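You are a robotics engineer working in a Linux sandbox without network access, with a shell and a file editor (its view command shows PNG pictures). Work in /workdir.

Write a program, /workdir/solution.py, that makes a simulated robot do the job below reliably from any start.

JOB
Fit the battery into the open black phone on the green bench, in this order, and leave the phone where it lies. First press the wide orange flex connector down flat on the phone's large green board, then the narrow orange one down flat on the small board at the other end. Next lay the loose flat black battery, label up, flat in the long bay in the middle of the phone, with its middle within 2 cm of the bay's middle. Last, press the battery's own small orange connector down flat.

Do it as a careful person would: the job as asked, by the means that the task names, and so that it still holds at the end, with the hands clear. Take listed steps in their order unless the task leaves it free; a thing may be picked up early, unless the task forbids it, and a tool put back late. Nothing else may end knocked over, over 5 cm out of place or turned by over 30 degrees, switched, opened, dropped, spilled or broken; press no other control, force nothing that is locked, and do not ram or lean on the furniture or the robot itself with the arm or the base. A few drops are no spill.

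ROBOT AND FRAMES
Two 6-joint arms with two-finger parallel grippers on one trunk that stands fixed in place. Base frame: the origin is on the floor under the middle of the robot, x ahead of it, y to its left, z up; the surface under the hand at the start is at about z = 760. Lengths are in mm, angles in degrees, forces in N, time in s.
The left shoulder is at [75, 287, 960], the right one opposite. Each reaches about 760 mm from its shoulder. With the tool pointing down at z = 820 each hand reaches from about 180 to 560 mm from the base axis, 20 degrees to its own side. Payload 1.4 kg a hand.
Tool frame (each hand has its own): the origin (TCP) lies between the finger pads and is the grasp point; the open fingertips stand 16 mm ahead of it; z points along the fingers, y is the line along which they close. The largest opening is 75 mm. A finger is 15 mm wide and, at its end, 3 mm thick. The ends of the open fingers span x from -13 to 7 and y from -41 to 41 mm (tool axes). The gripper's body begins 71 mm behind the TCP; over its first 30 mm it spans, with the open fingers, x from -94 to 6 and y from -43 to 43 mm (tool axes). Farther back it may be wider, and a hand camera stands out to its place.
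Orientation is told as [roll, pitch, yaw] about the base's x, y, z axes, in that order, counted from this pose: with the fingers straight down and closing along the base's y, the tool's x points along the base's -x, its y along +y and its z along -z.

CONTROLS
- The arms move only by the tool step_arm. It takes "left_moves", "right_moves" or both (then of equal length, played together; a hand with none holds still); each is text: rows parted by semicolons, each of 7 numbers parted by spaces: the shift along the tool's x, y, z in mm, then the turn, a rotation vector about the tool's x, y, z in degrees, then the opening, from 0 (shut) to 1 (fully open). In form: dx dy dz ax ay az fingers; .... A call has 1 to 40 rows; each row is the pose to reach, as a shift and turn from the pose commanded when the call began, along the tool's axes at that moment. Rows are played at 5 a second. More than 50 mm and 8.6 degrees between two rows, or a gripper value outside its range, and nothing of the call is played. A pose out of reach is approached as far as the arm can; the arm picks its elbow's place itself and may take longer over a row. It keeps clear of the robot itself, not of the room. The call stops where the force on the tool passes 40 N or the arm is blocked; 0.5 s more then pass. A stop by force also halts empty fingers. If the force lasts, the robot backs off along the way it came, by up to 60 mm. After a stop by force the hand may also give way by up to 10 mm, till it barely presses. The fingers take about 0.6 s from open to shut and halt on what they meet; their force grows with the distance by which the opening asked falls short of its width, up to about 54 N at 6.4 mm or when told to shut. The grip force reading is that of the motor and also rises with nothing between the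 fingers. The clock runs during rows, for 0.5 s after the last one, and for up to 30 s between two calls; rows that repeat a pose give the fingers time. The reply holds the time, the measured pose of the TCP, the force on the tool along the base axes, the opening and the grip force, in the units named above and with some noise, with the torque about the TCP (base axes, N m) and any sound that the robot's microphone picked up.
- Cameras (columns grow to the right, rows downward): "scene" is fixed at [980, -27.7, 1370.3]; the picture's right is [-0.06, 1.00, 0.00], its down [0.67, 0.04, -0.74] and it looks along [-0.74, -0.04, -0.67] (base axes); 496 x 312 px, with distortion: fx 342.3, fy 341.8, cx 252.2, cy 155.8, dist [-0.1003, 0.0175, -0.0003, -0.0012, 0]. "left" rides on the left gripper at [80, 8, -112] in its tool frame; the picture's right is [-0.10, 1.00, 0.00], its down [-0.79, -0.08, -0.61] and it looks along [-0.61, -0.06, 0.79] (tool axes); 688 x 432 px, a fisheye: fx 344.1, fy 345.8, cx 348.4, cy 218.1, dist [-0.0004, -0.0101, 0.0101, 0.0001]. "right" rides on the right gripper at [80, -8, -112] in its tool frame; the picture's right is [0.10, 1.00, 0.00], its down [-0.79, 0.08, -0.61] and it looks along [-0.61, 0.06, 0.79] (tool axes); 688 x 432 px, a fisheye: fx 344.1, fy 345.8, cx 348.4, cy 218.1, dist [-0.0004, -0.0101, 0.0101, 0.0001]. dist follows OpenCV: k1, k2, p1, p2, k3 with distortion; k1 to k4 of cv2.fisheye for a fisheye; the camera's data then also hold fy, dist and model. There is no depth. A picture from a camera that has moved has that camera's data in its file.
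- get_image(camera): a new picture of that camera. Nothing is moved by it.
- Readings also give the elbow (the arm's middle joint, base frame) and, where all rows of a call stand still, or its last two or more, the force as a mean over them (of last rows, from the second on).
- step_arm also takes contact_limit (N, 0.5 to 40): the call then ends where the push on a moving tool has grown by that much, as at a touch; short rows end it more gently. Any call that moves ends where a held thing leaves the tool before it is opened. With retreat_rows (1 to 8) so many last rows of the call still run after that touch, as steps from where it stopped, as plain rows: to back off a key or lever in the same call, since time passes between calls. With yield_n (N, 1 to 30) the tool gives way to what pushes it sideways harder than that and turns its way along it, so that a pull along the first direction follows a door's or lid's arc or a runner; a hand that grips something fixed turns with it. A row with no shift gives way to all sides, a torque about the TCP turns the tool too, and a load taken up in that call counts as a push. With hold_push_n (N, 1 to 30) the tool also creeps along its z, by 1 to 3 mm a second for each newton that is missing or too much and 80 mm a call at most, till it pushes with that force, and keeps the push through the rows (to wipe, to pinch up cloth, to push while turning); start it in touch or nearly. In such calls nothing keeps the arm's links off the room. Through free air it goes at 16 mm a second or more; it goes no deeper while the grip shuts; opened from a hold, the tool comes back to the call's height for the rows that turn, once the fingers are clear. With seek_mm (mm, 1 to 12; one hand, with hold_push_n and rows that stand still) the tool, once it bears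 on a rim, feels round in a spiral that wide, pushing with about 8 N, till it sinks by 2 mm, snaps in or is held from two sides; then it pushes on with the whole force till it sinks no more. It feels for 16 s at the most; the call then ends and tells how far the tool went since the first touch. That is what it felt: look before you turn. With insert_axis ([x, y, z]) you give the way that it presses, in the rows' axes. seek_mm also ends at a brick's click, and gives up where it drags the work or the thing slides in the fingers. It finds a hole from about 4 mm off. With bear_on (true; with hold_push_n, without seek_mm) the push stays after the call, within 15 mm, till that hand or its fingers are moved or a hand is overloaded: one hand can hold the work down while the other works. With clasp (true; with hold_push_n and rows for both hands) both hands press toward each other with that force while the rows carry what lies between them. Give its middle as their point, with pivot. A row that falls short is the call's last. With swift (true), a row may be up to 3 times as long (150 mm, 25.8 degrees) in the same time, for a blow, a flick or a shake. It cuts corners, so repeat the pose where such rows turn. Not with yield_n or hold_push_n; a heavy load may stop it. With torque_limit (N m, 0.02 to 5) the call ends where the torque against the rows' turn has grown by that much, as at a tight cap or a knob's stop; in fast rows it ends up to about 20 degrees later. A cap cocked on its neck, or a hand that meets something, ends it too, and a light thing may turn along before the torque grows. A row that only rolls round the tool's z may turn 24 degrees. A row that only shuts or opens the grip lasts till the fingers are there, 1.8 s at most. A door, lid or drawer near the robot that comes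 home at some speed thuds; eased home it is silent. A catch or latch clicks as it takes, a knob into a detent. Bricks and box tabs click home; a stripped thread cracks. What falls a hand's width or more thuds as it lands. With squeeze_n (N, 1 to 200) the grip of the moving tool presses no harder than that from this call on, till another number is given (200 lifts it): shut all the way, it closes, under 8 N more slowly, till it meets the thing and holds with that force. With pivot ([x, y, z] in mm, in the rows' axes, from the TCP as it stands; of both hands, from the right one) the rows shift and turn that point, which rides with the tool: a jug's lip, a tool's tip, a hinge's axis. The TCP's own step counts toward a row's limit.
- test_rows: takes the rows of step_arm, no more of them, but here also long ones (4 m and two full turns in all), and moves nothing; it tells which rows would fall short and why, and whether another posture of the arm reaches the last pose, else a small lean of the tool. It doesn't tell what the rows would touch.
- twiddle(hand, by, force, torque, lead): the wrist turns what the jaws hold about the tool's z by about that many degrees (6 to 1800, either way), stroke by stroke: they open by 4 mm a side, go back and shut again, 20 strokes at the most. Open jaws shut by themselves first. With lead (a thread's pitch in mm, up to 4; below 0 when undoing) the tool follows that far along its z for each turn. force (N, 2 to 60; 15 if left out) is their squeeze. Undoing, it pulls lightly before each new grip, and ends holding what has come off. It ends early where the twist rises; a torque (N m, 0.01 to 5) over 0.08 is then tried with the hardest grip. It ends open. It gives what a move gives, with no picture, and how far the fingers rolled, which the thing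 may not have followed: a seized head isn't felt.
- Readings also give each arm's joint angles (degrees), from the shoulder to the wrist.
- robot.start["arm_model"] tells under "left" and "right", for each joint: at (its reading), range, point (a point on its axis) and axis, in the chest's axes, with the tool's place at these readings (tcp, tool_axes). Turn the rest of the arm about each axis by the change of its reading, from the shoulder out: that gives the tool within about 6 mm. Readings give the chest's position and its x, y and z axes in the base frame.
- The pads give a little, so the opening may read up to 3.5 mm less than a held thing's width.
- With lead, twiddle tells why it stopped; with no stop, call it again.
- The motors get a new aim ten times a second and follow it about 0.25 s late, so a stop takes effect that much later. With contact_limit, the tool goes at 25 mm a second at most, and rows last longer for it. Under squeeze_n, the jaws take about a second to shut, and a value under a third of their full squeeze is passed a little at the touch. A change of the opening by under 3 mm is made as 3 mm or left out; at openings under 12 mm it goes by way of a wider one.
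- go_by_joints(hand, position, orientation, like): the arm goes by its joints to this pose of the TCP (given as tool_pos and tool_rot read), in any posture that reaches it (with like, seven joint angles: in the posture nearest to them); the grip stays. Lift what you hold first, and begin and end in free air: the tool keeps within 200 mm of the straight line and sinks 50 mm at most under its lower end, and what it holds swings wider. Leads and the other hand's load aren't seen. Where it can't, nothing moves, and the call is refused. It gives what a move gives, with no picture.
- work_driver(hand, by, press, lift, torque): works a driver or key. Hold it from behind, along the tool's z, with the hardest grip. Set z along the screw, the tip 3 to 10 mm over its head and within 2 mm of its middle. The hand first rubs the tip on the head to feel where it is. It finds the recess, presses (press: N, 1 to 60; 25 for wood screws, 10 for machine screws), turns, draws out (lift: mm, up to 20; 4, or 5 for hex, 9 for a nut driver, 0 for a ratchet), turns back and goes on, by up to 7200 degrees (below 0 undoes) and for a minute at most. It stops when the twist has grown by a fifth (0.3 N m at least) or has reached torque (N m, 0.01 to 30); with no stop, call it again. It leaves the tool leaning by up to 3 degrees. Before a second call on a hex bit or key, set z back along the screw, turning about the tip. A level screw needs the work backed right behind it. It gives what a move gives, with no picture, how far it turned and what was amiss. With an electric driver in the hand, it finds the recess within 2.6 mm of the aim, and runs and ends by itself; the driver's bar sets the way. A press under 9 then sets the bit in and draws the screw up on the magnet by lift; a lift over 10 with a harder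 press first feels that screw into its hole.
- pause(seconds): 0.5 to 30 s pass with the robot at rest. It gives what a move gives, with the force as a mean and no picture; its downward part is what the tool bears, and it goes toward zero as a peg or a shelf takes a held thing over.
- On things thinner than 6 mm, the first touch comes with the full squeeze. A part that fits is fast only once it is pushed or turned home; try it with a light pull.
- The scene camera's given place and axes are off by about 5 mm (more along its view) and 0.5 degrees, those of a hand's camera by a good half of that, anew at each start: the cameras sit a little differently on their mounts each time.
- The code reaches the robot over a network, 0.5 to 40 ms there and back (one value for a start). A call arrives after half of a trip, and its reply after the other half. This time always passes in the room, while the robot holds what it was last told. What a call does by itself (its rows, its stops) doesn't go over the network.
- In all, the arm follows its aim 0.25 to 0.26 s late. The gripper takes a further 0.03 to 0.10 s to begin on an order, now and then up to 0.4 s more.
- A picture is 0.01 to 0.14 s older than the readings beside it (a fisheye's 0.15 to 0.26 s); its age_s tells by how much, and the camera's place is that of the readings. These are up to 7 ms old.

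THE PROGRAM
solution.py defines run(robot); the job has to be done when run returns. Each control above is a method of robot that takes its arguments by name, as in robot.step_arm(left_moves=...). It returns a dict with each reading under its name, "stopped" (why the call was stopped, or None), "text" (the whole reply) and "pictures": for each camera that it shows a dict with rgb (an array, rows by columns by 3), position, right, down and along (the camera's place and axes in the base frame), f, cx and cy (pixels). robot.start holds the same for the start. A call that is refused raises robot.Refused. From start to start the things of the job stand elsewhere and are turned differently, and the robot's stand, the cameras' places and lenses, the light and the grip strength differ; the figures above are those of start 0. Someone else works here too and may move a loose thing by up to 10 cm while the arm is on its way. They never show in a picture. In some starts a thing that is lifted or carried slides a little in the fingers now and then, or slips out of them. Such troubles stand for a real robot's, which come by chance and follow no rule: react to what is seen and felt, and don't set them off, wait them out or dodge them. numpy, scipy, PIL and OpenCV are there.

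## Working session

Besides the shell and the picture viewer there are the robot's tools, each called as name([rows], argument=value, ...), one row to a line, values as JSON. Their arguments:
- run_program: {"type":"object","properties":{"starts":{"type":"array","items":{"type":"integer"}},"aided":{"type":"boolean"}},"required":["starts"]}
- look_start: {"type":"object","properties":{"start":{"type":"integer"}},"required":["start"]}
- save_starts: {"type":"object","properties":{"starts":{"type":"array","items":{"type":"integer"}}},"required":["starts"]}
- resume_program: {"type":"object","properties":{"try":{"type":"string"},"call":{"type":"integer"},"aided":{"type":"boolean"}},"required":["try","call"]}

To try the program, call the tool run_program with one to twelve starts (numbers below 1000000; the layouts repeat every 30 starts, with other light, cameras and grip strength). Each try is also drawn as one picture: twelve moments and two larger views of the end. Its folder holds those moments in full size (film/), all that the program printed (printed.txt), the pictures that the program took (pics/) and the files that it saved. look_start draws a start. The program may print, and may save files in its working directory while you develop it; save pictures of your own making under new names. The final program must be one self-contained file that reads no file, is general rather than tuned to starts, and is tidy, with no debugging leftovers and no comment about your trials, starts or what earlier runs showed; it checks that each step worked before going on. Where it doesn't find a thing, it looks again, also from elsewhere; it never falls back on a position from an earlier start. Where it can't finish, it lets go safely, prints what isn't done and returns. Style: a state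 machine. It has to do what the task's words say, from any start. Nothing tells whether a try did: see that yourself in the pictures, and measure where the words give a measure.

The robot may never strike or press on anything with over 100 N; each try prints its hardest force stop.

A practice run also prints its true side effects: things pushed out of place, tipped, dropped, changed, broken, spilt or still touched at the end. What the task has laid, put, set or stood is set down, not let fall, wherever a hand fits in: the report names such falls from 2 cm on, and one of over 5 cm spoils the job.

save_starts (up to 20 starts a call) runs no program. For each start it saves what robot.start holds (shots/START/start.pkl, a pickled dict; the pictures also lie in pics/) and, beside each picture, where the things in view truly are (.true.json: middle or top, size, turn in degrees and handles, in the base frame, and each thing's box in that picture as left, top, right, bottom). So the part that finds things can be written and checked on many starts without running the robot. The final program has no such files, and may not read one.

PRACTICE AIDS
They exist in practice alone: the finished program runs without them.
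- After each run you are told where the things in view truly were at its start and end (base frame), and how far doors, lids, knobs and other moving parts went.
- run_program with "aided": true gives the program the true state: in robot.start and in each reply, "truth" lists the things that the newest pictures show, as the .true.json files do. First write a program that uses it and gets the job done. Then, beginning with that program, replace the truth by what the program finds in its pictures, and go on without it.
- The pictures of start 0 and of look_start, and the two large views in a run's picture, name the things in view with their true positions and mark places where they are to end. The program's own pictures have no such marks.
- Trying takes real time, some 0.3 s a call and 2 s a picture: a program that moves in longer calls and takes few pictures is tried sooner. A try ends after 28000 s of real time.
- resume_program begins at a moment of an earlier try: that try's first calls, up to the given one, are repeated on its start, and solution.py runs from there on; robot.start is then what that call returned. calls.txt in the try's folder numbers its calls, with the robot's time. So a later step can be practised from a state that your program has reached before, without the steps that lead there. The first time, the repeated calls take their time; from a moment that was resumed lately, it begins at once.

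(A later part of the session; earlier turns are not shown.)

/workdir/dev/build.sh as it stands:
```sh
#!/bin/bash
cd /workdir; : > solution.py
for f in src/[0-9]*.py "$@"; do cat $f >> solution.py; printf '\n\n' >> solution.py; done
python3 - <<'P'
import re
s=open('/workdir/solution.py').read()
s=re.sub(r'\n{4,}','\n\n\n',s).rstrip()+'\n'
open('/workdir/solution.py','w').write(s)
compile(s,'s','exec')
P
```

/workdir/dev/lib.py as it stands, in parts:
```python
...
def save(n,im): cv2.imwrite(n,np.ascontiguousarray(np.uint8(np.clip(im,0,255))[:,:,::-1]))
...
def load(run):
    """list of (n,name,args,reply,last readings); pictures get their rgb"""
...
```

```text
truly, at the start (base frame, mm): wide flex connector middle [500.0, -36.0, 770.0], turned to 24.1 degrees (shut 0.0, open 100.0); narrow flex connector middle [432.0, -113.0, 770.0], turned to 22.0 degrees (shut 0.0, open 100.0); phone battery middle [581.0, 113.0, 762.0], turned -135.0 degrees; open black phone middle [473.0, -61.0, 766.0], turned -136.0 degrees; antenna lead middle [286.0, -157.0, 761.0]; charging board middle [417.0, -106.0, 767.0], turned -136.0 degrees; USB plug middle [481.0, 258.0, 745.0], turned -47.0 degrees; insulating tape roll middle [376.0, -261.0, 768.0], turned -135.0 degrees; phone charger middle [513.0, 288.0, 745.0], turned -47.0 degrees; packed screen guard middle [475.0, -59.0, 761.0], turned -136.0 degrees; main board middle [513.0, -22.0, 768.0], turned -138.0 degrees; screw tray middle [303.0, -310.0, 769.0], turned -135.0 degrees; pry stick middle [379.0, -297.0, 762.0], turned -29.0 degrees; charger socket switch middle [486.0, 337.0, 739.0], turned to 11.0 degrees (shut -11.0, open 11.0); spare socket switch middle [471.0, 353.0, 739.0], turned to -11.0 degrees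 (shut -11.0, open 11.0); station power switch middle [627.0, -61.0, 859.0], turned to -11.0 degrees (shut -11.0, open 11.0)
truly, at the end (base frame, mm): wide flex connector middle [501.0, -35.0, 768.0], turned to 1.4 degrees (shut 0.0, open 100.0); narrow flex connector middle [432.0, -113.0, 768.0], turned to 1.6 degrees (shut 0.0, open 100.0); phone battery middle [462.0, -71.0, 769.0], turned -138.0 degrees; open black phone middle [473.0, -60.0, 766.0], turned -137.0 degrees; battery connector middle [515.0, -53.0, 769.0], turned to -0.0 degrees (shut 0.0, open 100.0); station power switch middle [627.0, -61.0, 859.0], turned to -11.0 degrees (shut -11.0, open 11.0); power key middle [513.0, -75.0, 766.0], slid to -0.0 (shut 0.0, open 1.0); main board middle [513.0, -22.0, 767.0], turned -138.0 degrees; air dial middle [619.0, -57.0, 800.0], turned to 135.0 degrees (shut 0.0, open 270.0); packed screen guard middle [475.0, -59.0, 761.0], turned -137.0 degrees; heat dial middle [654.0, -22.0, 800.0], turned to 135.0 degrees (shut 0.0, open 270.0); charging board middle [417.0, -105.0, 767.0], turned -137.0 degrees; front camera module middle [438.0, -154.0, 762.0], turned -135.0 degrees; hot air station middle [759.0, -105.0, 844.0], turned -135.0 degrees; insulating tape roll middle [376.0, -261.0, 768.0], turned -135.0 degrees; antenna lead middle [286.0, -157.0, 761.0]
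truly, parts that move: wide flex connector turns from 0 (shut) to 100 (open) degrees: 24.1 at the start, 1.2 to 24.1 on the way, 1.4 at the end; narrow flex connector turns from 0 (shut) to 100 (open) degrees: 22 at the start, 0.6 to 22 on the way, 1.6 at the end; charger socket switch turns from -11 (shut) to 11 (open) degrees: 11 at the start, 11 to 11 on the way, 11 at the end; spare socket switch turns from -11 (shut) to 11 (open) degrees: -11 at the start, -11 to -11 on the way, -11 at the end; station power switch turns from -11 (shut) to 11 (open) degrees: -11 at the start, -11 to -11 on the way, -11 at the end; air dial turns from 0 (shut) to 270 (open) degrees: 135 at the start, 135 to 135 on the way, 135 at the end; heat dial turns from 0 (shut) to 270 (open) degrees: 135 at the start, 135 to 135 on the way, 135 at the end; tweezer arm turns from 0 (shut) to 4 (open) degrees: -0 at the start, -0 to -0 on the way, -0 at the end
The battery is fitted.

start 231: the program ran to its end; ended at 159 s after 134 calls; force stops 0; side effects: none; picture: runs/033_start231/film.png
truly, at the start (base frame, mm): wide flex connector middle [465.0, -1.0, 770.0], turned to 24.1 degrees (shut 0.0, open 100.0); narrow flex connector middle [397.0, -78.0, 770.0], turned to 22.0 degrees (shut 0.0, open 100.0); phone battery middle [548.0, 148.0, 762.0], turned -135.0 degrees; open black phone middle [437.0, -25.0, 766.0], turned -136.0 degrees; charging board middle [382.0, -70.0, 767.0], turned -136.0 degrees; antenna lead middle [251.0, -122.0, 761.0]; insulating tape roll middle [341.0, -226.0, 768.0], turned -135.0 degrees; packed screen guard middle [440.0, -23.0, 761.0], turned -136.0 degrees; pry stick middle [344.0, -261.0, 762.0], turned -29.0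 degrees; screw tray middle [268.0, -274.0, 769.0], turned -135.0 degrees; main board middle [478.0, 14.0, 768.0], turned -138.0 degrees; USB plug middle [446.0, 293.0, 745.0], turned -47.0 degrees; station power switch middle [591.0, -26.0, 859.0], turned to -11.0 degrees (shut -11.0, open 11.0); phone charger middle [478.0, 323.0, 745.0], turned -47.0 degrees; cross-head precision screwdriver middle [335.0, -370.0, 767.0], turned -140.0 degrees; air dial middle [584.0, -21.0, 800.0], turned to 135.0 degrees (shut 0.0, open 270.0)
truly, at the end (base frame, mm): wide flex connector middle [467.0, 1.0, 768.0], turned to 1.4 degrees (shut 0.0, open 100.0); narrow flex connector middle [399.0, -77.0, 768.0], turned to 1.5 degrees (shut 0.0, open 100.0); phone battery middle [428.0, -34.0, 769.0], turned -138.0 degrees; open black phone middle [439.0, -24.0, 766.0], turned -136.0 degrees; battery connector middle [481.0, -17.0, 769.0], turned to -0.0 degrees (shut 0.0, open 100.0); station power switch middle [591.0, -26.0, 859.0], turned to -11.0 degrees (shut -11.0, open 11.0); main board middle [480.0, 15.0, 767.0], turned -138.0 degrees; air dial middle [584.0, -21.0, 800.0], turned to 135.0 degrees (shut 0.0, open 270.0); packed screen guard middle [440.0, -23.0, 761.0], turned -136.0 degrees; heat dial middle [619.0, 14.0, 800.0], turned to 135.0 degrees (shut 0.0, open 270.0); charging board middle [384.0, -69.0, 767.0], turned -136.0 degrees; front camera module middle [402.0, -118.0, 762.0], turned -135.0 degrees; hot air station middle [723.0, -70.0, 844.0], turned -135.0 degrees; insulating tape roll middle [341.0, -226.0, 768.0], turned -135.0 degrees; antenna lead middle [251.0, -122.0, 761.0]; back cover middle [590.0, -251.0, 761.0], turned -132.0 degrees
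truly, parts that move: wide flex connector turns from 0 (shut) to 100 (open) degrees: 24.1 at the start, 1.2 to 24.1 on the way, 1.4 at the end; narrow flex connector turns from 0 (shut) to 100 (open) degrees: 22 at the start, 0.3 to 22 on the way, 1.5 at the end; station power switch turns from -11 (shut) to 11 (open) degrees: -11 at the start, -11 to -11 on the way, -11 at the end; air dial turns from 0 (shut) to 270 (open) degrees: 135 at the start, 135 to 135 on the way, 135 at the end; spare socket switch turns from -11 (shut) to 11 (open) degrees: -11 at the start, -11 to -11 on the way, -11 at the end; charger socket switch turns from -11 (shut) to 11 (open) degrees: 11 at the start, 11 to 11 on the way, 11 at the end; heat dial turns from 0 (shut) to 270 (open) degrees: 135 at the start, 135 to 135 on the way, 135 at the end; tweezer arm turns from 0 (shut) to 4 (open) degrees: -0 at the start, -0 to -0 on the way, -0 at the end
The battery is fitted.

start 249: the program ran to its end; ended at 149 s after 122 calls; force stops 0; side effects: none; picture: runs/033_start249/film.png
truly, at the start (base frame, mm): wide flex connector middle [500.0, -107.0, 770.0], turned to 24.1 degrees (shut 0.0, open 100.0); narrow flex connector middle [432.0, -184.0, 770.0], turned to 22.0 degrees (shut 0.0, open 100.0); phone battery middle [597.0, -41.0, 762.0], turned -135.0 degrees; open black phone middle [473.0, -131.0, 766.0], turned -136.0 degrees; antenna lead middle [286.0, -228.0, 761.0]; charging board middle [417.0, -176.0, 767.0], turned -136.0 degrees; insulating tape roll middle [376.0, -332.0, 768.0], turned -135.0 degrees; pry stick middle [379.0, -367.0, 762.0], turned -29.0 degrees; screw tray middle [303.0, -380.0, 769.0], turned -135.0 degrees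; packed screen guard middle [475.0, -129.0, 761.0], turned -136.0 degrees; USB plug middle [481.0, 187.0, 745.0], turned -47.0 degrees; phone charger middle [513.0, 217.0, 745.0], turned -47.0 degrees; main board middle [513.0, -93.0, 768.0], turned -138.0 degrees; charger socket switch middle [486.0, 266.0, 739.0], turned to 11.0 degrees (shut -11.0, open 11.0); spare socket switch middle [471.0, 282.0, 739.0], turned to -11.0 degrees (shut -11.0, open 11.0); cross-head precision screwdriver middle [370.0, -476.0, 767.0], turned -140.0 degrees
truly, at the end (base frame, mm): wide flex connector middle [500.0, -106.0, 768.0], turned to 1.4 degrees (shut 0.0, open 100.0); narrow flex connector middle [431.0, -184.0, 768.0], turned to 1.5 degrees (shut 0.0, open 100.0); phone battery middle [461.0, -142.0, 769.0], turned -138.0 degrees; open black phone middle [472.0, -131.0, 766.0], turned -137.0 degrees; battery connector middle [514.0, -124.0, 769.0], turned to -0.0 degrees (shut 0.0, open 100.0); station power switch middle [627.0, -132.0, 859.0], turned to -11.0 degrees (shut -11.0, open 11.0); main board middle [513.0, -93.0, 767.0], turned -138.0 degrees; packed screen guard middle [475.0, -129.0, 761.0], turned -136.0 degrees; air dial middle [619.0, -127.0, 800.0], turned to 135.0 degrees (shut 0.0, open 270.0); charging board middle [416.0, -176.0, 767.0], turned -137.0 degrees; heat dial middle [654.0, -92.0, 800.0], turned to 135.0 degrees (shut 0.0, open 270.0); front camera module middle [438.0, -225.0, 762.0], turned -135.0 degrees; hot air station middle [759.0, -176.0, 844.0], turned -135.0 degrees; insulating tape roll middle [376.0, -332.0, 768.0], turned -135.0 degrees; antenna lead middle [286.0, -228.0, 761.0]; back cover middle [626.0, -357.0, 761.0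], turned -132.0 degrees
truly, parts that move: wide flex connector turns from 0 (shut) to 100 (open) degrees: 24.1 at the start, 1.2 to 24.1 on the way, 1.4 at the end; narrow flex connector turns from 0 (shut) to 100 (open) degrees: 22 at the start, 0.5 to 22 on the way, 1.5 at the end; charger socket switch turns from -11 (shut) to 11 (open) degrees: 11 at the start, 11 to 11 on the way, 11 at the end; spare socket switch turns from -11 (shut) to 11 (open) degrees: -11 at the start, -11 to -11 on the way, -11 at the end; station power switch turns from -11 (shut) to 11 (open) degrees: -11 at the start, -11 to -11 on the way, -11 at the end; air dial turns from 0 (shut) to 270 (open) degrees: 135 at the start, 135 to 135 on the way, 135 at the end; heat dial turns from 0 (shut) to 270 (open) degrees: 135 at the start, 135 to 135 on the way, 135 at the end; tweezer arm turns from 0 (shut) to 4 (open) degrees: -0 at the start, -0 to -0 on the way, -0 at the end
The battery is fitted.

start 277: the program ran to its end; ended at 143 s after 118 calls; force stops 0; side effects: none; picture: runs/033_start277/film.png
truly, at the start (base frame, mm): wide flex connector middle [465.0, -1.0, 770.0], turned to 24.1 degrees (shut 0.0, open 100.0); phone battery middle [531.0, 91.0, 762.0], turned -135.0 degrees; open black phone middle [437.0, -25.0, 766.0], turned -136.0 degrees; antenna lead middle [251.0, -122.0, 761.0]; insulating tape roll middle [341.0, -226.0, 768.0], turned -135.0 degrees; charging board middle [382.0, -70.0, 767.0], turned -136.0 degrees; pry stick middle [344.0, -261.0, 762.0], turned -29.0 degrees; screw tray middle [268.0, -274.0, 769.0], turned -135.0 degrees; packed screen guard middle [440.0, -23.0, 761.0], turned -136.0 degrees;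 USB plug middle [446.0, 293.0, 745.0], turned -47.0 degrees; cross-head precision screwdriver middle [335.0, -370.0, 767.0], turned -140.0 degrees; main board middle [478.0, 14.0, 768.0], turned -138.0 degrees; opening pick middle [257.0, -370.0, 761.0], turned -135.0 degrees; phone charger middle [478.0, 323.0, 745.0], turned -47.0 degrees; station power switch middle [591.0, -26.0, 859.0], turned to -11.0 degrees (shut -11.0, open 11.0); star precision screwdriver middle [358.0, -399.0, 767.0], turned -136.0 degrees
truly, at the end (base frame, mm): wide flex connector middle [467.0, 1.0, 768.0], turned to 1.4 degrees (shut 0.0, open 100.0); narrow flex connector middle [398.0, -77.0, 768.0], turned to 1.5 degrees (shut 0.0, open 100.0); phone battery middle [428.0, -34.0, 769.0], turned -138.0 degrees; open black phone middle [439.0, -24.0, 766.0], turned -136.0 degrees; battery connector middle [481.0, -17.0, 769.0], turned to -0.0 degrees (shut 0.0, open 100.0); station power switch middle [591.0, -26.0, 859.0], turned to -11.0 degrees (shut -11.0, open 11.0); main board middle [479.0, 15.0, 767.0], turned -138.0 degrees; air dial middle [584.0, -21.0, 800.0], turned to 135.0 degrees (shut 0.0, open 270.0); packed screen guard middle [440.0, -23.0, 761.0], turned -136.0 degrees; heat dial middle [619.0, 14.0, 800.0], turned to 135.0 degrees (shut 0.0, open 270.0); charging board middle [383.0, -69.0, 767.0], turned -136.0 degrees; front camera module middle [402.0, -118.0, 762.0], turned -135.0 degrees; hot air station middle [723.0, -70.0, 844.0], turned -135.0 degrees; insulating tape roll middle [341.0, -226.0, 768.0], turned -135.0 degrees; antenna lead middle [251.0, -122.0, 761.0]; back cover middle [590.0, -251.0, 761.0], turned -132.0 degrees
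truly, parts that move: wide flex connector turns from 0 (shut) to 100 (open) degrees: 24.1 at the start, 1.2 to 24.1 on the way, 1.4 at the end; station power switch turns from -11 (shut) to 11 (open) degrees: -11 at the start, -11 to -11 on the way, -11 at the end; spare socket switch turns from -11 (shut) to 11 (open) degrees: -11 at the start, -11 to -11 on the way, -11 at the end; charger socket switch turns from -11 (shut) to 11 (open) degrees: 11 at the start, 11 to 11 on the way, 11 at the end; air dial turns from 0 (shut) to 270 (open) degrees: 135 at the start, 135 to 135 on the way, 135 at the end; heat dial turns from 0 (shut) to 270 (open) degrees: 135 at the start, 135 to 135 on the way, 135 at the end; narrow flex connector turns from 0 (shut) to 100 (open) degrees: 22 at the start, 0.3 to 22 on the way, 1.5 at the end; tweezer arm turns from 0 (shut) to 4 (open) degrees: -0 at the start, -0 to -0 on the way, -0 at the end
The battery is fitted.

start 290: the program ran to its end; ended at 169 s after 142 calls; force stops 0; side effects: none; picture: runs/033_start290/film.png
truly, at the start (base frame, mm): wide flex connector middle [500.0, -36.0, 770.0], turned to 24.1 degrees (shut 0.0, open 100.0); narrow flex connector middle [433.0, -113.0, 770.0], turned to 22.0 degrees (shut 0.0, open 100.0); phone battery middle [603.0, 16.0, 762.0], turned -135.0 degrees; open black phone middle [473.0, -61.0, 766.0], turned -136.0 degrees; antenna lead middle [286.0, -157.0, 761.0]; charging board middle [417.0, -106.0, 767.0], turned -136.0 degrees; insulating tape roll middle [376.0, -261.0, 768.0], turned -135.0 degrees; screw tray middle [303.0, -310.0, 769.0], turned -135.0 degrees; pry stick middle [379.0, -297.0, 762.0], turned -29.0 degrees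; packed screen guard middle [475.0, -59.0, 761.0], turned -136.0 degrees; main board middle [513.0, -22.0, 768.0], turned -138.0 degrees; USB plug middle [481.0, 258.0, 745.0], turned -47.0 degrees; phone charger middle [513.0, 288.0, 745.0], turned -47.0 degrees; cross-head precision screwdriver middle [370.0, -406.0, 767.0], turned -140.0 degrees; opening pick middle [293.0, -405.0, 761.0], turned -135.0 degrees; station power switch middle [627.0, -61.0, 859.0], turned to -11.0 degrees (shut -11.0, open 11.0)
truly, at the end (base frame, mm): wide flex connector middle [502.0, -35.0, 768.0], turned to 1.4 degrees (shut 0.0, open 100.0); narrow flex connector middle [434.0, -113.0, 768.0], turned to 1.5 degrees (shut 0.0, open 100.0); phone battery middle [464.0, -70.0, 769.0], turned -137.0 degrees; open black phone middle [474.0, -60.0, 766.0], turned -136.0 degrees; battery connector middle [516.0, -52.0, 769.0], turned to -0.0 degrees (shut 0.0, open 100.0); station power switch middle [627.0, -61.0, 859.0], turned to -11.0 degrees (shut -11.0, open 11.0); main board middle [515.0, -21.0, 767.0], turned -138.0 degrees; air dial middle [619.0, -56.0, 800.0], turned to 135.0 degrees (shut 0.0, open 270.0); packed screen guard middle [476.0, -58.0, 761.0], turned -136.0 degrees; heat dial middle [654.0, -21.0, 800.0], turned to 135.0 degrees (shut 0.0, open 270.0); charging board middle [419.0, -105.0, 767.0], turned -136.0 degrees; front camera module middle [438.0, -154.0, 762.0], turned -135.0 degrees; hot air station middle [759.0, -105.0, 844.0], turned -135.0 degrees; insulating tape roll middle [376.0, -261.0, 768.0], turned -135.0 degrees; antenna lead middle [286.0, -157.0, 761.0]; back cover middle [626.0, -286.0, 761.0], turned -132.0 degrees
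truly, parts that move: wide flex connector turns from 0 (shut) to 100 (open) degrees: 24.1 at the start, 1.2 to 24.1 on the way, 1.4 at the end; narrow flex connector turns from 0 (shut) to 100 (open) degrees: 22 at the start, 0.4 to 22 on the way, 1.5 at the end; station power switch turns from -11 (shut) to 11 (open) degrees: -11 at the start, -11 to -11 on the way, -11 at the end; spare socket switch turns from -11 (shut) to 11 (open) degrees: -11 at the start, -11 to -11 on the way, -11 at the end; charger socket switch turns from -11 (shut) to 11 (open) degrees: 11 at the start, 11 to 11 on the way, 11 at the end; air dial turns from 0 (shut) to 270 (open) degrees: 135 at the start, 135 to 135 on the way, 135 at the end; heat dial turns from 0 (shut) to 270 (open) degrees: 135 at the start, 135 to 135 on the way, 135 at the end; tweezer arm turns from 0 (shut) to 4 (open) degrees: -0 at the start, -0 to -0 on the way, -0 at the end
The battery is fitted.

start 317: the program ran to its end; ended at 171 s after 155 calls; force stops 0; side effects: none; picture: runs/033_start317/film.png
truly, at the start (base frame, mm): wide flex connector middle [500.0, -107.0, 770.0], turned to 24.1 degrees (shut 0.0, open 100.0); narrow flex connector middle [432.0, -184.0, 770.0], turned to 22.0 degrees (shut 0.0, open 100.0); phone battery middle [617.0, -78.0, 762.0], turned -135.0 degrees; open black phone middle [473.0, -131.0, 766.0], turned -136.0 degrees; charging board middle [417.0, -176.0, 767.0], turned -136.0 degrees; antenna lead middle [286.0, -228.0, 761.0]; front camera module middle [438.0, -225.0, 762.0], turned -135.0 degrees; insulating tape roll middle [376.0, -332.0, 768.0], turned -135.0 degrees; packed screen guard middle [475.0, -129.0, 761.0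], turned -136.0 degrees; pry stick middle [379.0, -367.0, 762.0], turned -29.0 degrees; screw tray middle [303.0, -380.0, 769.0], turned -135.0 degrees; main board middle [513.0, -93.0, 768.0], turned -138.0 degrees; station power switch middle [627.0, -132.0, 859.0], turned to -11.0 degrees (shut -11.0, open 11.0); air dial middle [619.0, -127.0, 800.0], turned to 135.0 degrees (shut 0.0, open 270.0); cross-head precision screwdriver middle [370.0, -476.0, 767.0], turned -140.0 degrees; opening pick middle [293.0, -476.0, 761.0], turned -135.0 degrees
truly, at the end (base frame, mm): wide flex connector middle [502.0, -106.0, 768.0], turned to 1.4 degrees (shut 0.0, open 100.0); narrow flex connector middle [433.0, -184.0, 768.0], turned to 1.6 degrees (shut 0.0, open 100.0); phone battery middle [463.0, -141.0, 769.0], turned -137.0 degrees; open black phone middle [474.0, -131.0, 766.0], turned -136.0 degrees; battery connector middle [516.0, -123.0, 769.0], turned to -0.0 degrees (shut 0.0, open 100.0); station power switch middle [627.0, -132.0, 859.0], turned to -11.0 degrees (shut -11.0, open 11.0); main board middle [514.0, -92.0, 767.0], turned -138.0 degrees; packed screen guard middle [475.0, -129.0, 761.0], turned -136.0 degrees; air dial middle [619.0, -127.0, 800.0], turned to 135.0 degrees (shut 0.0, open 270.0); heat dial middle [654.0, -92.0, 800.0], turned to 135.0 degrees (shut 0.0, open 270.0); charging board middle [419.0, -176.0, 767.0], turned -136.0 degrees; front camera module middle [438.0, -225.0, 762.0], turned -135.0 degrees; hot air station middle [759.0, -176.0, 844.0], turned -135.0 degrees; insulating tape roll middle [376.0, -332.0, 768.0], turned -135.0 degrees; antenna lead middle [286.0, -228.0, 761.0]; back cover middle [626.0, -357.0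, 761.0], turned -132.0 degrees
truly, parts that move: wide flex connector turns from 0 (shut) to 100 (open) degrees: 24.1 at the start, 1.2 to 24.1 on the way, 1.4 at the end; narrow flex connector turns from 0 (shut) to 100 (open) degrees: 22 at the start, 0.3 to 22 on the way, 1.6 at the end; station power switch turns from -11 (shut) to 11 (open) degrees: -11 at the start, -11 to -11 on the way, -11 at the end; air dial turns from 0 (shut) to 270 (open) degrees: 135 at the start, 135 to 135 on the way, 135 at the end; spare socket switch turns from -11 (shut) to 11 (open) degrees: -11 at the start, -11 to -11 on the way, -11 at the end; heat dial turns from 0 (shut) to 270 (open) degrees: 135 at the start, 135 to 135 on the way, 135 at the end; tweezer arm turns from 0 (shut) to 4 (open) degrees: -0 at the start, -0 to -0 on the way, -0 at the end; battery connector turns from 0 (shut) to 100 (open) degrees: 55 at the start, -0 to 55 on the way, -0 at the end
The battery is fitted.

start 331: the program ran to its end; ended at 142 s after 119 calls; force stops 0; side effects: none; picture: runs/033_start331/film.png
truly, at the start (base frame, mm): wide flex connector middle [394.0, -71.0, 770.0], turned to 24.1 degrees (shut 0.0, open 100.0); narrow flex connector middle [326.0, -148.0, 770.0], turned to 22.0 degrees (shut 0.0, open 100.0); phone battery middle [478.0, 6.0, 762.0], turned -135.0 degrees; open black phone middle [367.0, -96.0, 766.0], turned -136.0 degrees; battery connector middle [528.0, 23.0, 769.0], turned to 55.0 degrees (shut 0.0, open 100.0); front camera module middle [332.0, -189.0, 762.0], turned -135.0 degrees; charging board middle [311.0, -141.0, 767.0], turned -136.0 degrees; packed screen guard middle [369.0, -94.0, 761.0],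 turned -136.0 degrees; station power switch middle [521.0, -96.0, 859.0], turned to -11.0 degrees (shut -11.0, open 11.0); main board middle [407.0, -57.0, 768.0], turned -138.0 degrees; air dial middle [513.0, -92.0, 800.0], turned to 135.0 degrees (shut 0.0, open 270.0); insulating tape roll middle [270.0, -296.0, 768.0], turned -135.0 degrees; pry stick middle [273.0, -332.0, 762.0], turned -29.0 degrees; antenna lead middle [180.0, -192.0, 761.0]; USB plug middle [375.0, 223.0, 745.0], turned -47.0 degrees; heat dial middle [548.0, -57.0, 800.0], turned to 135.0 degrees (shut 0.0, open 270.0)
truly, at the end (base frame, mm): wide flex connector middle [395.0, -71.0, 768.0], turned to 1.4 degrees (shut 0.0, open 100.0); narrow flex connector middle [326.0, -149.0, 768.0], turned to 1.5 degrees (shut 0.0, open 100.0); phone battery middle [356.0, -106.0, 769.0], turned -138.0 degrees; open black phone middle [367.0, -97.0, 766.0], turned -136.0 degrees; battery connector middle [409.0, -89.0, 769.0], turned to -0.0 degrees (shut 0.0, open 100.0); station power switch middle [521.0, -96.0, 859.0], turned to -11.0 degrees (shut -11.0, open 11.0); main board middle [407.0, -58.0, 767.0], turned -138.0 degrees; air dial middle [513.0, -92.0, 800.0], turned to 135.0 degrees (shut 0.0, open 270.0); packed screen guard middle [369.0, -94.0, 761.0], turned -137.0 degrees; heat dial middle [548.0, -57.0, 800.0], turned to 135.0 degrees (shut 0.0, open 270.0); charging board middle [311.0, -141.0, 767.0], turned -136.0 degrees; front camera module middle [331.0, -189.0, 762.0], turned -136.0 degrees; hot air station middle [653.0, -141.0, 844.0], turned -135.0 degrees; insulating tape roll middle [270.0, -296.0, 768.0], turned -135.0 degrees; spare socket switch middle [365.0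, 317.0, 739.0], turned to -11.0 degrees (shut -11.0, open 11.0); antenna lead middle [180.0, -192.0, 761.0]
truly, parts that move: wide flex connector turns from 0 (shut) to 100 (open) degrees: 24.1 at the start, 1.2 to 24.1 on the way, 1.4 at the end; narrow flex connector turns from 0 (shut) to 100 (open) degrees: 22 at the start, 0.8 to 22 on the way, 1.5 at the end; battery connector turns from 0 (shut) to 100 (open) degrees: 55 at the start, -0 to 55 on the way, -0 at the end; station power switch turns from -11 (shut) to 11 (open) degrees: -11 at the start, -11 to -11 on the way, -11 at the end; air dial turns from 0 (shut) to 270 (open) degrees: 135 at the start, 135 to 135 on the way, 135 at the end; heat dial turns from 0 (shut) to 270 (open) degrees: 135 at the start, 135 to 135 on the way, 135 at the end; spare socket switch turns from -11 (shut) to 11 (open) degrees: -11 at the start, -11 to -11 on the way, -11 at the end; charger socket switch turns from -11 (shut) to 11 (open) degrees: 11 at the start, 11 to 11 on the way, 11 at the end
The battery is fitted.

start 363: the program ran to its end; ended at 139 s after 119 calls; force stops 0; side effects: none; picture: runs/033_start363/film.png
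truly, at the start (base frame, mm): wide flex connector middle [429.0, -36.0, 770.0], turned to 24.1 degrees (shut 0.0, open 100.0); narrow flex connector middle [362.0, -113.0, 770.0], turned to 22.0 degrees (shut 0.0, open 100.0); phone battery middle [482.0, 82.0, 762.0], turned -135.0 degrees; open black phone middle [402.0, -61.0, 766.0], turned -136.0 degrees; battery connector middle [532.0, 99.0, 769.0], turned to 55.0 degrees (shut 0.0, open 100.0); front camera module middle [367.0, -154.0, 762.0], turned -135.0 degrees; charging board middle [346.0, -106.0, 767.0], turned -136.0 degrees; insulating tape roll middle [306.0, -261.0, 768.0], turned -135.0 degrees; pry stick middle [309.0, -297.0, 762.0], turned -29.0 degrees; packed screen guard middle [404.0, -59.0, 761.0], turned -136.0 degrees; antenna lead middle [215.0, -157.0, 761.0]; screw tray middle [233.0, -310.0, 769.0], turned -135.0 degrees; main board middle [442.0, -22.0, 768.0], turned -138.0 degrees; cross-head precision screwdriver middle [300.0, -406.0, 767.0], turned -140.0 degrees; USB plug middle [410.0, 258.0, 745.0], turned -47.0 degrees; back cover middle [555.0, -286.0, 761.0], turned -132.0 degrees
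truly, at the end (base frame, mm): wide flex connector middle [430.0, -35.0, 768.0], turned to 1.4 degrees (shut 0.0, open 100.0); narrow flex connector middle [362.0, -113.0, 768.0], turned to 1.5 degrees (shut 0.0, open 100.0); phone battery middle [392.0, -70.0, 769.0], turned -137.0 degrees; open black phone middle [402.0, -60.0, 766.0], turned -136.0 degrees; battery connector middle [445.0, -53.0, 769.0], turned to -0.0 degrees (shut 0.0, open 100.0); station power switch middle [556.0, -61.0, 859.0], turned to -11.0 degrees (shut -11.0, open 11.0); main board middle [443.0, -22.0, 767.0], turned -138.0 degrees; air dial middle [549.0, -57.0, 800.0], turned to 135.0 degrees (shut 0.0, open 270.0); packed screen guard middle [405.0, -58.0, 761.0], turned -136.0 degrees; heat dial middle [584.0, -22.0, 800.0], turned to 135.0 degrees (shut 0.0, open 270.0); charging board middle [347.0, -105.0, 767.0], turned -136.0 degrees; front camera module middle [367.0, -154.0, 762.0], turned -135.0 degrees; hot air station middle [688.0, -105.0, 844.0], turned -135.0 degrees; insulating tape roll middle [306.0, -261.0, 768.0], turned -135.0 degrees; antenna lead middle [215.0, -157.0, 761.0]; back cover middle [555.0, -286.0, 761.0], turned -132.0 degrees
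truly, parts that move: wide flex connector turns from 0 (shut) to 100 (open) degrees: 24.1 at the start, 1.2 to 24.1 on the way, 1.4 at the end; narrow flex connector turns from 0 (shut) to 100 (open) degrees: 22 at the start, 0.3 to 22 on the way, 1.5 at the end; battery connector turns from 0 (shut) to 100 (open) degrees: 55 at the start, -0 to 55 on the way, -0 at the end; spare socket switch turns from -11 (shut) to 11 (open) degrees: -11 at the start, -11 to -11 on the way, -11 at the end; charger socket switch turns from -11 (shut) to 11 (open) degrees: 11 at the start, 11 to 11 on the way, 11 at the end; heat dial turns from 0 (shut) to 270 (open) degrees: 135 at the start, 135 to 135 on the way, 135 at the end; station power switch turns from -11 (shut) to 11 (open) degrees: -11 at the start, -11 to -11 on the way, -11 at the end; air dial turns from 0 (shut) to 270 (open) degrees: 135 at the start, 135 to 135 on the way, 135 at the end
The battery is fitted.

start 405: the program ran to its end; ended at 145 s after 119 calls; force stops 0; side effects: none; picture: runs/033_start405/film.png
truly, at the start (base frame, mm): wide flex connector middle [394.0, -71.0, 770.0], turned to 24.1 degrees (shut 0.0, open 100.0); narrow flex connector middle [326.0, -148.0, 770.0], turned to 22.0 degrees (shut 0.0, open 100.0); phone battery middle [465.0, 38.0, 762.0], turned -135.0 degrees; open black phone middle [367.0, -96.0, 766.0], turned -136.0 degrees; battery connector middle [515.0, 56.0, 769.0], turned to 55.0 degrees (shut 0.0, open 100.0); front camera module middle [332.0, -189.0, 762.0], turned -135.0 degrees; charging board middle [311.0, -141.0, 767.0], turned -136.0 degrees; insulating tape roll middle [270.0, -296.0, 768.0], turned -135.0 degrees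; packed screen guard middle [369.0, -94.0, 761.0], turned -136.0 degrees; pry stick middle [273.0, -332.0, 762.0], turned -29.0 degrees; antenna lead middle [180.0, -192.0, 761.0]; station power switch middle [521.0, -96.0, 859.0], turned to -11.0 degrees (shut -11.0, open 11.0); main board middle [407.0, -57.0, 768.0], turned -138.0 degrees; air dial middle [513.0, -92.0, 800.0], turned to 135.0 degrees (shut 0.0, open 270.0); screw tray middle [197.0, -345.0, 769.0], turned -135.0 degrees; back cover middle [520.0, -322.0, 761.0], turned -132.0 degrees
truly, at the end (base frame, mm): wide flex connector middle [396.0, -70.0, 768.0], turned to 1.4 degrees (shut 0.0, open 100.0); narrow flex connector middle [328.0, -148.0, 768.0], turned to 1.5 degrees (shut 0.0, open 100.0); phone battery middle [357.0, -105.0, 769.0], turned -137.0 degrees; open black phone middle [368.0, -95.0, 766.0], turned -136.0 degrees; battery connector middle [410.0, -87.0, 769.0], turned to -0.0 degrees (shut 0.0, open 100.0); station power switch middle [521.0, -96.0, 859.0], turned to -11.0 degrees (shut -11.0, open 11.0); main board middle [409.0, -57.0, 767.0], turned -138.0 degrees; packed screen guard middle [370.0, -94.0, 761.0], turned -136.0 degrees; air dial middle [513.0, -92.0, 800.0], turned to 135.0 degrees (shut 0.0, open 270.0); charging board middle [313.0, -140.0, 767.0], turned -136.0 degrees; heat dial middle [548.0, -57.0, 800.0], turned to 135.0 degrees (shut 0.0, open 270.0); front camera module middle [332.0, -189.0, 762.0], turned -135.0 degrees; hot air station middle [653.0, -141.0, 844.0], turned -135.0 degrees; insulating tape roll middle [270.0, -296.0, 768.0], turned -135.0 degrees; antenna lead middle [180.0, -192.0, 761.0]; spare socket switch middle [365.0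, 317.0, 739.0], turned to -11.0 degrees (shut -11.0, open 11.0)
truly, parts that move: wide flex connector turns from 0 (shut) to 100 (open) degrees: 24.1 at the start, 1.2 to 24.1 on the way, 1.4 at the end; narrow flex connector turns from 0 (shut) to 100 (open) degrees: 22 at the start, 0.3 to 22 on the way, 1.5 at the end; battery connector turns from 0 (shut) to 100 (open) degrees: 55 at the start, -0 to 55 on the way, -0 at the end; station power switch turns from -11 (shut) to 11 (open) degrees: -11 at the start, -11 to -11 on the way, -11 at the end; air dial turns from 0 (shut) to 270 (open) degrees: 135 at the start, 135 to 135 on the way, 135 at the end; spare socket switch turns from -11 (shut) to 11 (open) degrees: -11 at the start, -11 to -11 on the way, -11 at the end; charger socket switch turns from -11 (shut) to 11 (open) degrees: 11 at the start, 11 to 11 on the way, 11 at the end; tweezer arm turns from 0 (shut) to 4 (open) degrees: -0 at the start, -0 to -0 on the way, -0 at the end
The battery is fitted.
```

```bash
cd /workdir; python3 - <<'P'
from PIL import Image,ImageDraw
import json,numpy as np,glob
fs=sorted(glob.glob('runs/033_start206/pics/*_right.png'))[1:]
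J=[json.load(open(f[:-3]+'json')) for f in fs]
print([(f.split('/')[-1][:3],np.round(j['position']).astype(int).tolist()) for f,j in zip(fs,J)][10:32])
sel=fs[11:27]
S=Image.new('RGB',(344*4,216*4))
for i,f in enumerate(sel):
    im=Image.open(f).convert('RGB').crop((130,0,560,270)).resize((344,216));ImageDraw.Draw(im).text((5,5),f.split('/')[-1][:3],fill='yellow');S.paste(im,(344*(i%4),216*(i//4)))
S.save('dev/a.png')
P
```

```text
[('055', [386, -149, 893]), ('057', [320, -222, 896]), ('062', [321, -224, 884]), ('066', [321, -224, 883]), ('069', [321, -223, 883]), ('080', [321, -225, 900]), ('084', [411, -112, 944]), ('086', [428, -43, 905]), ('091', [426, -42, 862]), ('095', [424, -44, 866]), ('097', [426, -43, 870]), ('100', [426, -44, 875]), ('104', [426, -43, 871]), ('107', [427, -44, 859]), ('114', [411, -114, 944]), ('116', [432, -41, 910]), ('121', [429, -39, 870]), ('124', [427, -42, 868]), ('128', [426, -42, 855]), ('130', [426, -42, 858]), ('132', [424, -44, 879]), ('135', [340, -189, 882])]
```

View /workdir/dev/a.png

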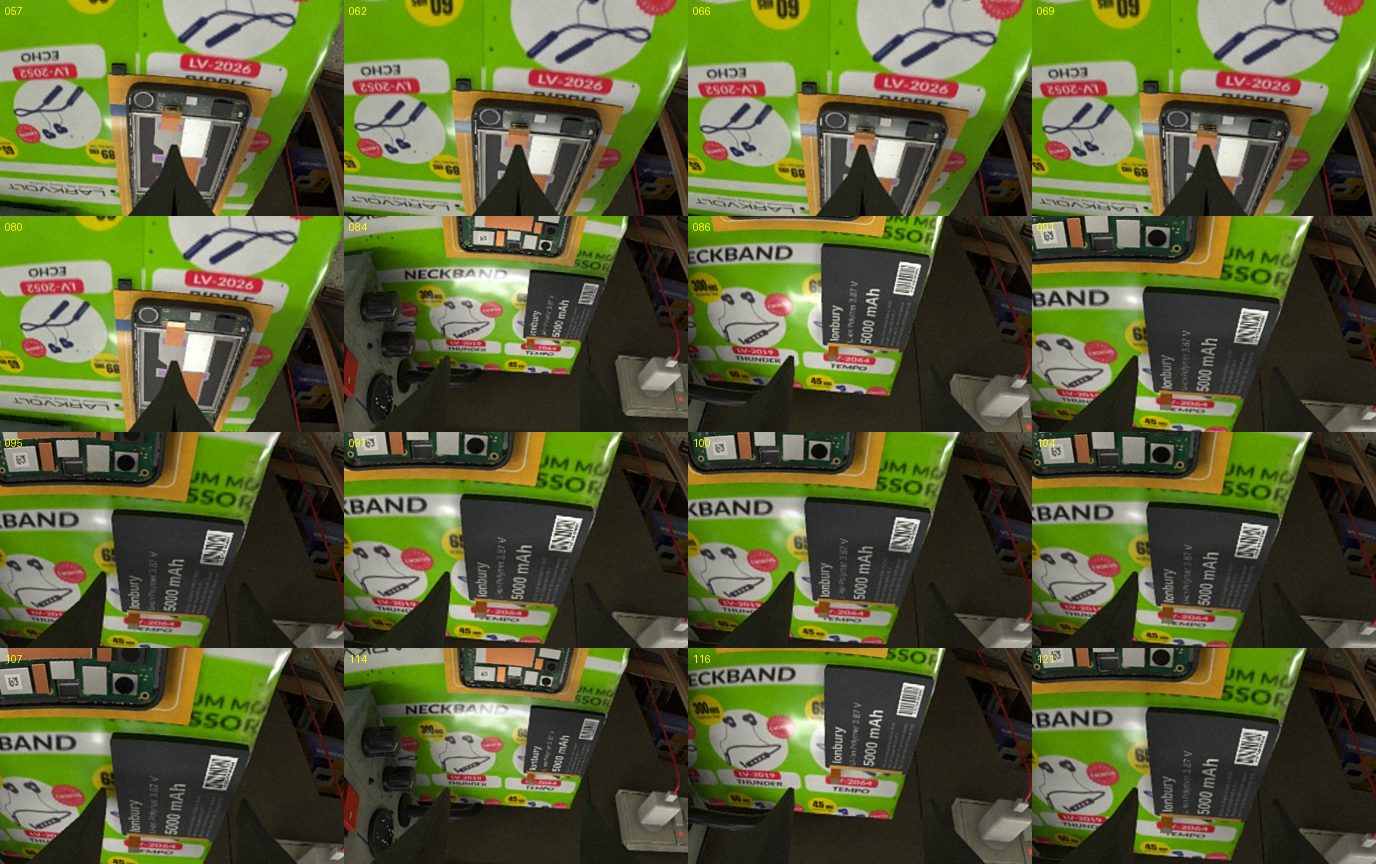

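```bash
cd /workdir; dev/build.sh dev/log.py; cp /tmp/final_b.py /tmp/keep_final_b.py; echo built
```

```text
built
```

run_program(starts=[206,236])

```text
start 206: the program ran to its end; ended at 145 s after 124 calls; force stops 0; side effects: none; picture: runs/034_start206/film.png
truly, at the start (base frame, mm): wide flex connector middle [465.0, -71.0, 770.0], turned to 24.1 degrees (shut 0.0, open 100.0); narrow flex connector middle [397.0, -148.0, 770.0], turned to 22.0 degrees (shut 0.0, open 100.0); phone battery middle [507.0, 38.0, 762.0], turned -135.0 degrees; open black phone middle [437.0, -96.0, 766.0], turned -136.0 degrees; USB plug middle [446.0, 223.0, 745.0], turned -47.0 degrees; phone charger middle [478.0, 253.0, 745.0], turned -47.0 degrees; antenna lead middle [251.0, -192.0, 761.0]; charger socket switch middle [450.0, 301.0, 739.0], turned to 11.0 degrees (shut -11.0, open 11.0); charging board middle [382.0, -141.0, 767.0], turned -136.0 degrees; main board middle [478.0, -57.0, 768.0], turned -138.0 degrees; spare socket switch middle [435.0, 317.0, 739.0], turned to -11.0 degrees (shut -11.0, open 11.0); insulating tape roll middle [341.0, -296.0, 768.0], turned -135.0 degrees; front camera module middle [402.0, -189.0, 762.0], turned -135.0 degrees; packed screen guard middle [440.0, -94.0, 761.0], turned -136.0 degrees; screw tray middle [268.0, -345.0, 769.0], turned -135.0 degrees; pry stick middle [344.0, -332.0, 762.0], turned -29.0 degrees
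truly, at the end (base frame, mm): wide flex connector middle [466.0, -71.0, 768.0], turned to 1.4 degrees (shut 0.0, open 100.0); narrow flex connector middle [397.0, -149.0, 768.0], turned to 1.5 degrees (shut 0.0, open 100.0); phone battery middle [428.0, -107.0, 769.0], turned -137.0 degrees; open black phone middle [438.0, -96.0, 766.0], turned -136.0 degrees; battery connector middle [481.0, -89.0, 769.0], turned to -0.0 degrees (shut 0.0, open 100.0); station power switch middle [591.0, -96.0, 859.0], turned to -11.0 degrees (shut -11.0, open 11.0); power key middle [479.0, -111.0, 766.0], slid to -0.0 (shut 0.0, open 1.0); main board middle [479.0, -58.0, 767.0], turned -138.0 degrees; air dial middle [584.0, -92.0, 800.0], turned to 135.0 degrees (shut 0.0, open 270.0); packed screen guard middle [440.0, -94.0, 761.0], turned -137.0 degrees; heat dial middle [619.0, -57.0, 800.0], turned to 135.0 degrees (shut 0.0, open 270.0); charging board middle [383.0, -141.0, 767.0], turned -136.0 degrees; front camera module middle [402.0, -189.0, 762.0], turned -136.0 degrees; hot air station middle [723.0, -141.0, 844.0], turned -135.0 degrees; insulating tape roll middle [341.0, -296.0, 768.0], turned -135.0 degrees; antenna lead middle [251.0, -192.0, 761.0]
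truly, parts that move: wide flex connector turns from 0 (shut) to 100 (open) degrees: 24.1 at the start, 1.2 to 24.1 on the way, 1.4 at the end; narrow flex connector turns from 0 (shut) to 100 (open) degrees: 22 at the start, 0.4 to 22 on the way, 1.5 at the end; charger socket switch turns from -11 (shut) to 11 (open) degrees: 11 at the start, 11 to 11 on the way, 11 at the end; spare socket switch turns from -11 (shut) to 11 (open) degrees: -11 at the start, -11 to -11 on the way, -11 at the end; station power switch turns from -11 (shut) to 11 (open) degrees: -11 at the start, -11 to -11 on the way, -11 at the end; air dial turns from 0 (shut) to 270 (open) degrees: 135 at the start, 135 to 135 on the way, 135 at the end; tweezer arm turns from 0 (shut) to 4 (open) degrees: -0 at the start, -0 to -0 on the way, -0 at the end; heat dial turns from 0 (shut) to 270 (open) degrees: 135 at the start, 135 to 135 on the way, 135 at the end
The battery is fitted.

start 236: the program ran to its end; ended at 146 s after 122 calls; force stops 0; side effects: none; picture: runs/034_start236/film.png
truly, at the start (base frame, mm): wide flex connector middle [465.0, -71.0, 770.0], turned to 24.1 degrees (shut 0.0, open 100.0); narrow flex connector middle [397.0, -148.0, 770.0], turned to 22.0 degrees (shut 0.0, open 100.0); phone battery middle [507.0, 38.0, 762.0], turned -135.0 degrees; open black phone middle [437.0, -96.0, 766.0], turned -136.0 degrees; battery connector middle [557.0, 55.0, 769.0], turned to 55.0 degrees (shut 0.0, open 100.0); USB plug middle [446.0, 223.0, 745.0], turned -47.0 degrees; charging board middle [382.0, -141.0, 767.0], turned -136.0 degrees; front camera module middle [402.0, -189.0, 762.0], turned -135.0 degrees; insulating tape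 roll middle [341.0, -296.0, 768.0], turned -135.0 degrees; antenna lead middle [251.0, -192.0, 761.0]; phone charger middle [478.0, 253.0, 745.0], turned -47.0 degrees; pry stick middle [344.0, -332.0, 762.0], turned -29.0 degrees; charger socket switch middle [450.0, 301.0, 739.0], turned to 11.0 degrees (shut -11.0, open 11.0); packed screen guard middle [440.0, -94.0, 761.0], turned -136.0 degrees; screw tray middle [268.0, -345.0, 769.0], turned -135.0 degrees; spare socket switch middle [435.0, 317.0, 739.0], turned to -11.0 degrees (shut -11.0, open 11.0)
truly, at the end (base frame, mm): wide flex connector middle [464.0, -72.0, 768.0], turned to 1.4 degrees (shut 0.0, open 100.0); narrow flex connector middle [396.0, -149.0, 768.0], turned to 1.5 degrees (shut 0.0, open 100.0); phone battery middle [426.0, -107.0, 769.0], turned -136.0 degrees; open black phone middle [437.0, -97.0, 766.0], turned -136.0 degrees; battery connector middle [479.0, -88.0, 769.0], turned to -0.0 degrees (shut 0.0, open 100.0); station power switch middle [591.0, -96.0, 859.0], turned to -11.0 degrees (shut -11.0, open 11.0); main board middle [477.0, -58.0, 767.0], turned -138.0 degrees; packed screen guard middle [439.0, -94.0, 761.0], turned -136.0 degrees; air dial middle [584.0, -92.0, 800.0], turned to 135.0 degrees (shut 0.0, open 270.0); heat dial middle [619.0, -57.0, 800.0], turned to 135.0 degrees (shut 0.0, open 270.0); charging board middle [381.0, -141.0, 767.0], turned -136.0 degrees; front camera module middle [402.0, -189.0, 762.0], turned -136.0 degrees; hot air station middle [723.0, -141.0, 844.0], turned -135.0 degrees; insulating tape roll middle [341.0, -296.0, 768.0], turned -135.0 degrees; antenna lead middle [251.0, -192.0, 761.0]; back cover middle [590.0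, -322.0, 761.0], turned -132.0 degrees
truly, parts that move: wide flex connector turns from 0 (shut) to 100 (open) degrees: 24.1 at the start, 1.2 to 24.1 on the way, 1.4 at the end; narrow flex connector turns from 0 (shut) to 100 (open) degrees: 22 at the start, 0.5 to 22 on the way, 1.5 at the end; battery connector turns from 0 (shut) to 100 (open) degrees: 55 at the start, -0 to 55 on the way, -0 at the end; charger socket switch turns from -11 (shut) to 11 (open) degrees: 11 at the start, 11 to 11 on the way, 11 at the end; spare socket switch turns from -11 (shut) to 11 (open) degrees: -11 at the start, -11 to -11 on the way, -11 at the end; station power switch turns from -11 (shut) to 11 (open) degrees: -11 at the start, -11 to -11 on the way, -11 at the end; air dial turns from 0 (shut) to 270 (open) degrees: 135 at the start, 135 to 135 on the way, 135 at the end; heat dial turns from 0 (shut) to 270 (open) degrees: 135 at the start, 135 to 135 on the way, 135 at the end
The battery is fitted.
```

```bash
cd /workdir; cp /tmp/final_b.py solution.py; for d in runs/034_*; do echo "## $d"; sed -n '/== find_battery/,/== lay_battery/p' $d/trace.txt | sed -E 's/ +/ /g' | cut -c1-120; done
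```

```text
## runs/034_start206
55 == find_battery open 0.0
 58 find B None
 58 find B 510.0 53.2 772.6 2.1 -3.6 45.1 sh 0.91 n 134
58 == grasp_battery open 75.0
 60 B tip [ 0.3 0.1 49.1] lean [ -0.3 -20.5 0.2] sh 0.88 n 220 
 63 B tip [-1.4 1. 11.1] lean [ 0.2 -20.3 -0.1] sh 0.82 n 206 
 66 B tip [-5.4 0. 9.2] lean [ -0.3 -19.5 -0.2] sh 0.82 n 206 
 69 B tip [-1.8 0.4 2.4] lean [ -0.1 -20.5 -0. ] sh 0.80 n 202 
 72 B tip [-2.5 0.3 1. ] lean [ -0.2 -20.3 0.1] sh 0.81 n 204 
 74 B tip [-2.7 0.1 0.4] lean [ -0.1 -20.3 0. ] sh 0.83 n 180 
75 == lay_battery open 62.0
## runs/034_start236
66 == find_battery open 0.0
 69 find B 509.6 52.4 770.0 1.9 -3.4 45.1 sh 0.83 n 209
69 == grasp_battery open 75.1
 71 B tip [-2.3 -1.6 47.1] lean [ -0.2 -19.9 0.1] sh 0.89 n 224 
 75 B tip [-1.7 0.6 12.8] lean [ 0.5 -19.9 -0. ] sh 0.83 n 208 
 77 B tip [-4.5 0.2 1. ] lean [ 0.1 -19.8 0. ] sh 0.86 n 215 
 79 B tip [-4.9 0. 1.8] lean [ 0. -19.9 0. ] sh 0.89 n 197 
80 == lay_battery open 62.1
```

```bash
cd /workdir && md5sum solution.py /tmp/final_b.py && wc -l solution.py && grep -n "open(\|np.save\|imwrite\|pickle\|truth" solution.py; sed -n 1,60p solution.py
```

```text
53576c2f60866bb1f4d1c34dd3663f4c  solution.py
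53576c2f60866bb1f4d1c34dd3663f4c  /tmp/final_b.py
1007 solution.py
"""Fits the battery into the open phone.

The right hand does the work. Its camera finds the phone and the battery by fitting drawings of them to the
picture's edges, and the hand steps and looks in turn until it is on its mark. Each step is checked in a new
picture before the next one begins.
"""
from collections import Counter
from itertools import product

import cv2
import numpy as np
from numpy.linalg import inv, norm
from scipy.spatial.transform import Rotation


# ---------------------------------------------------------------- geometry
# A pose is a 4 x 4 matrix in mm. The frame of the phone, and that of the battery, has its origin under the
# middle of the thing, x along it (toward the large board, or toward the battery's connector) and z up.

FINGERS_DOWN = np.diag([-1.0, 1.0, -1.0])


def pose(position=(0, 0, 0), rotation=np.eye(3)):
    matrix = np.eye(4)
    matrix[:3, :3], matrix[:3, 3] = rotation, position
    return matrix


def euler(roll=0.0, pitch=0.0, yaw=0.0):
    return Rotation.from_euler("xyz", [roll, pitch, yaw], degrees=True).as_matrix()


def twist(vector):
    """The pose for a shift (mm) followed by a rotation vector (radians)."""
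    return pose(vector[:3], Rotation.from_rotvec(vector[3:]).as_matrix())


def untwist(matrix):
    return np.r_[matrix[:3, 3], Rotation.from_matrix(matrix[:3, :3]).as_rotvec()]


def apply(matrix, points):
    return np.asarray(points, float) @ matrix[:3, :3].T + matrix[:3, 3]


def heading(matrix):
    return np.degrees(np.arctan2(matrix[1, 0], matrix[0, 0]))


def slope(matrix):
    return np.degrees(np.arccos(np.clip(matrix[2, 2], -1, 1)))


def box(x0, x1, y0, y1):
    return [(x0, y0), (x1, y0), (x1, y1), (x0, y1)]


def disc(x, y, radius, start=0, stop=360, count=12):
    angles = np.radians(np.linspace(start, stop, count, endpoint=stop - start < 360))
    return list(zip(x + radius * np.cos(angles), y + radius * np.sin(angles)))
```

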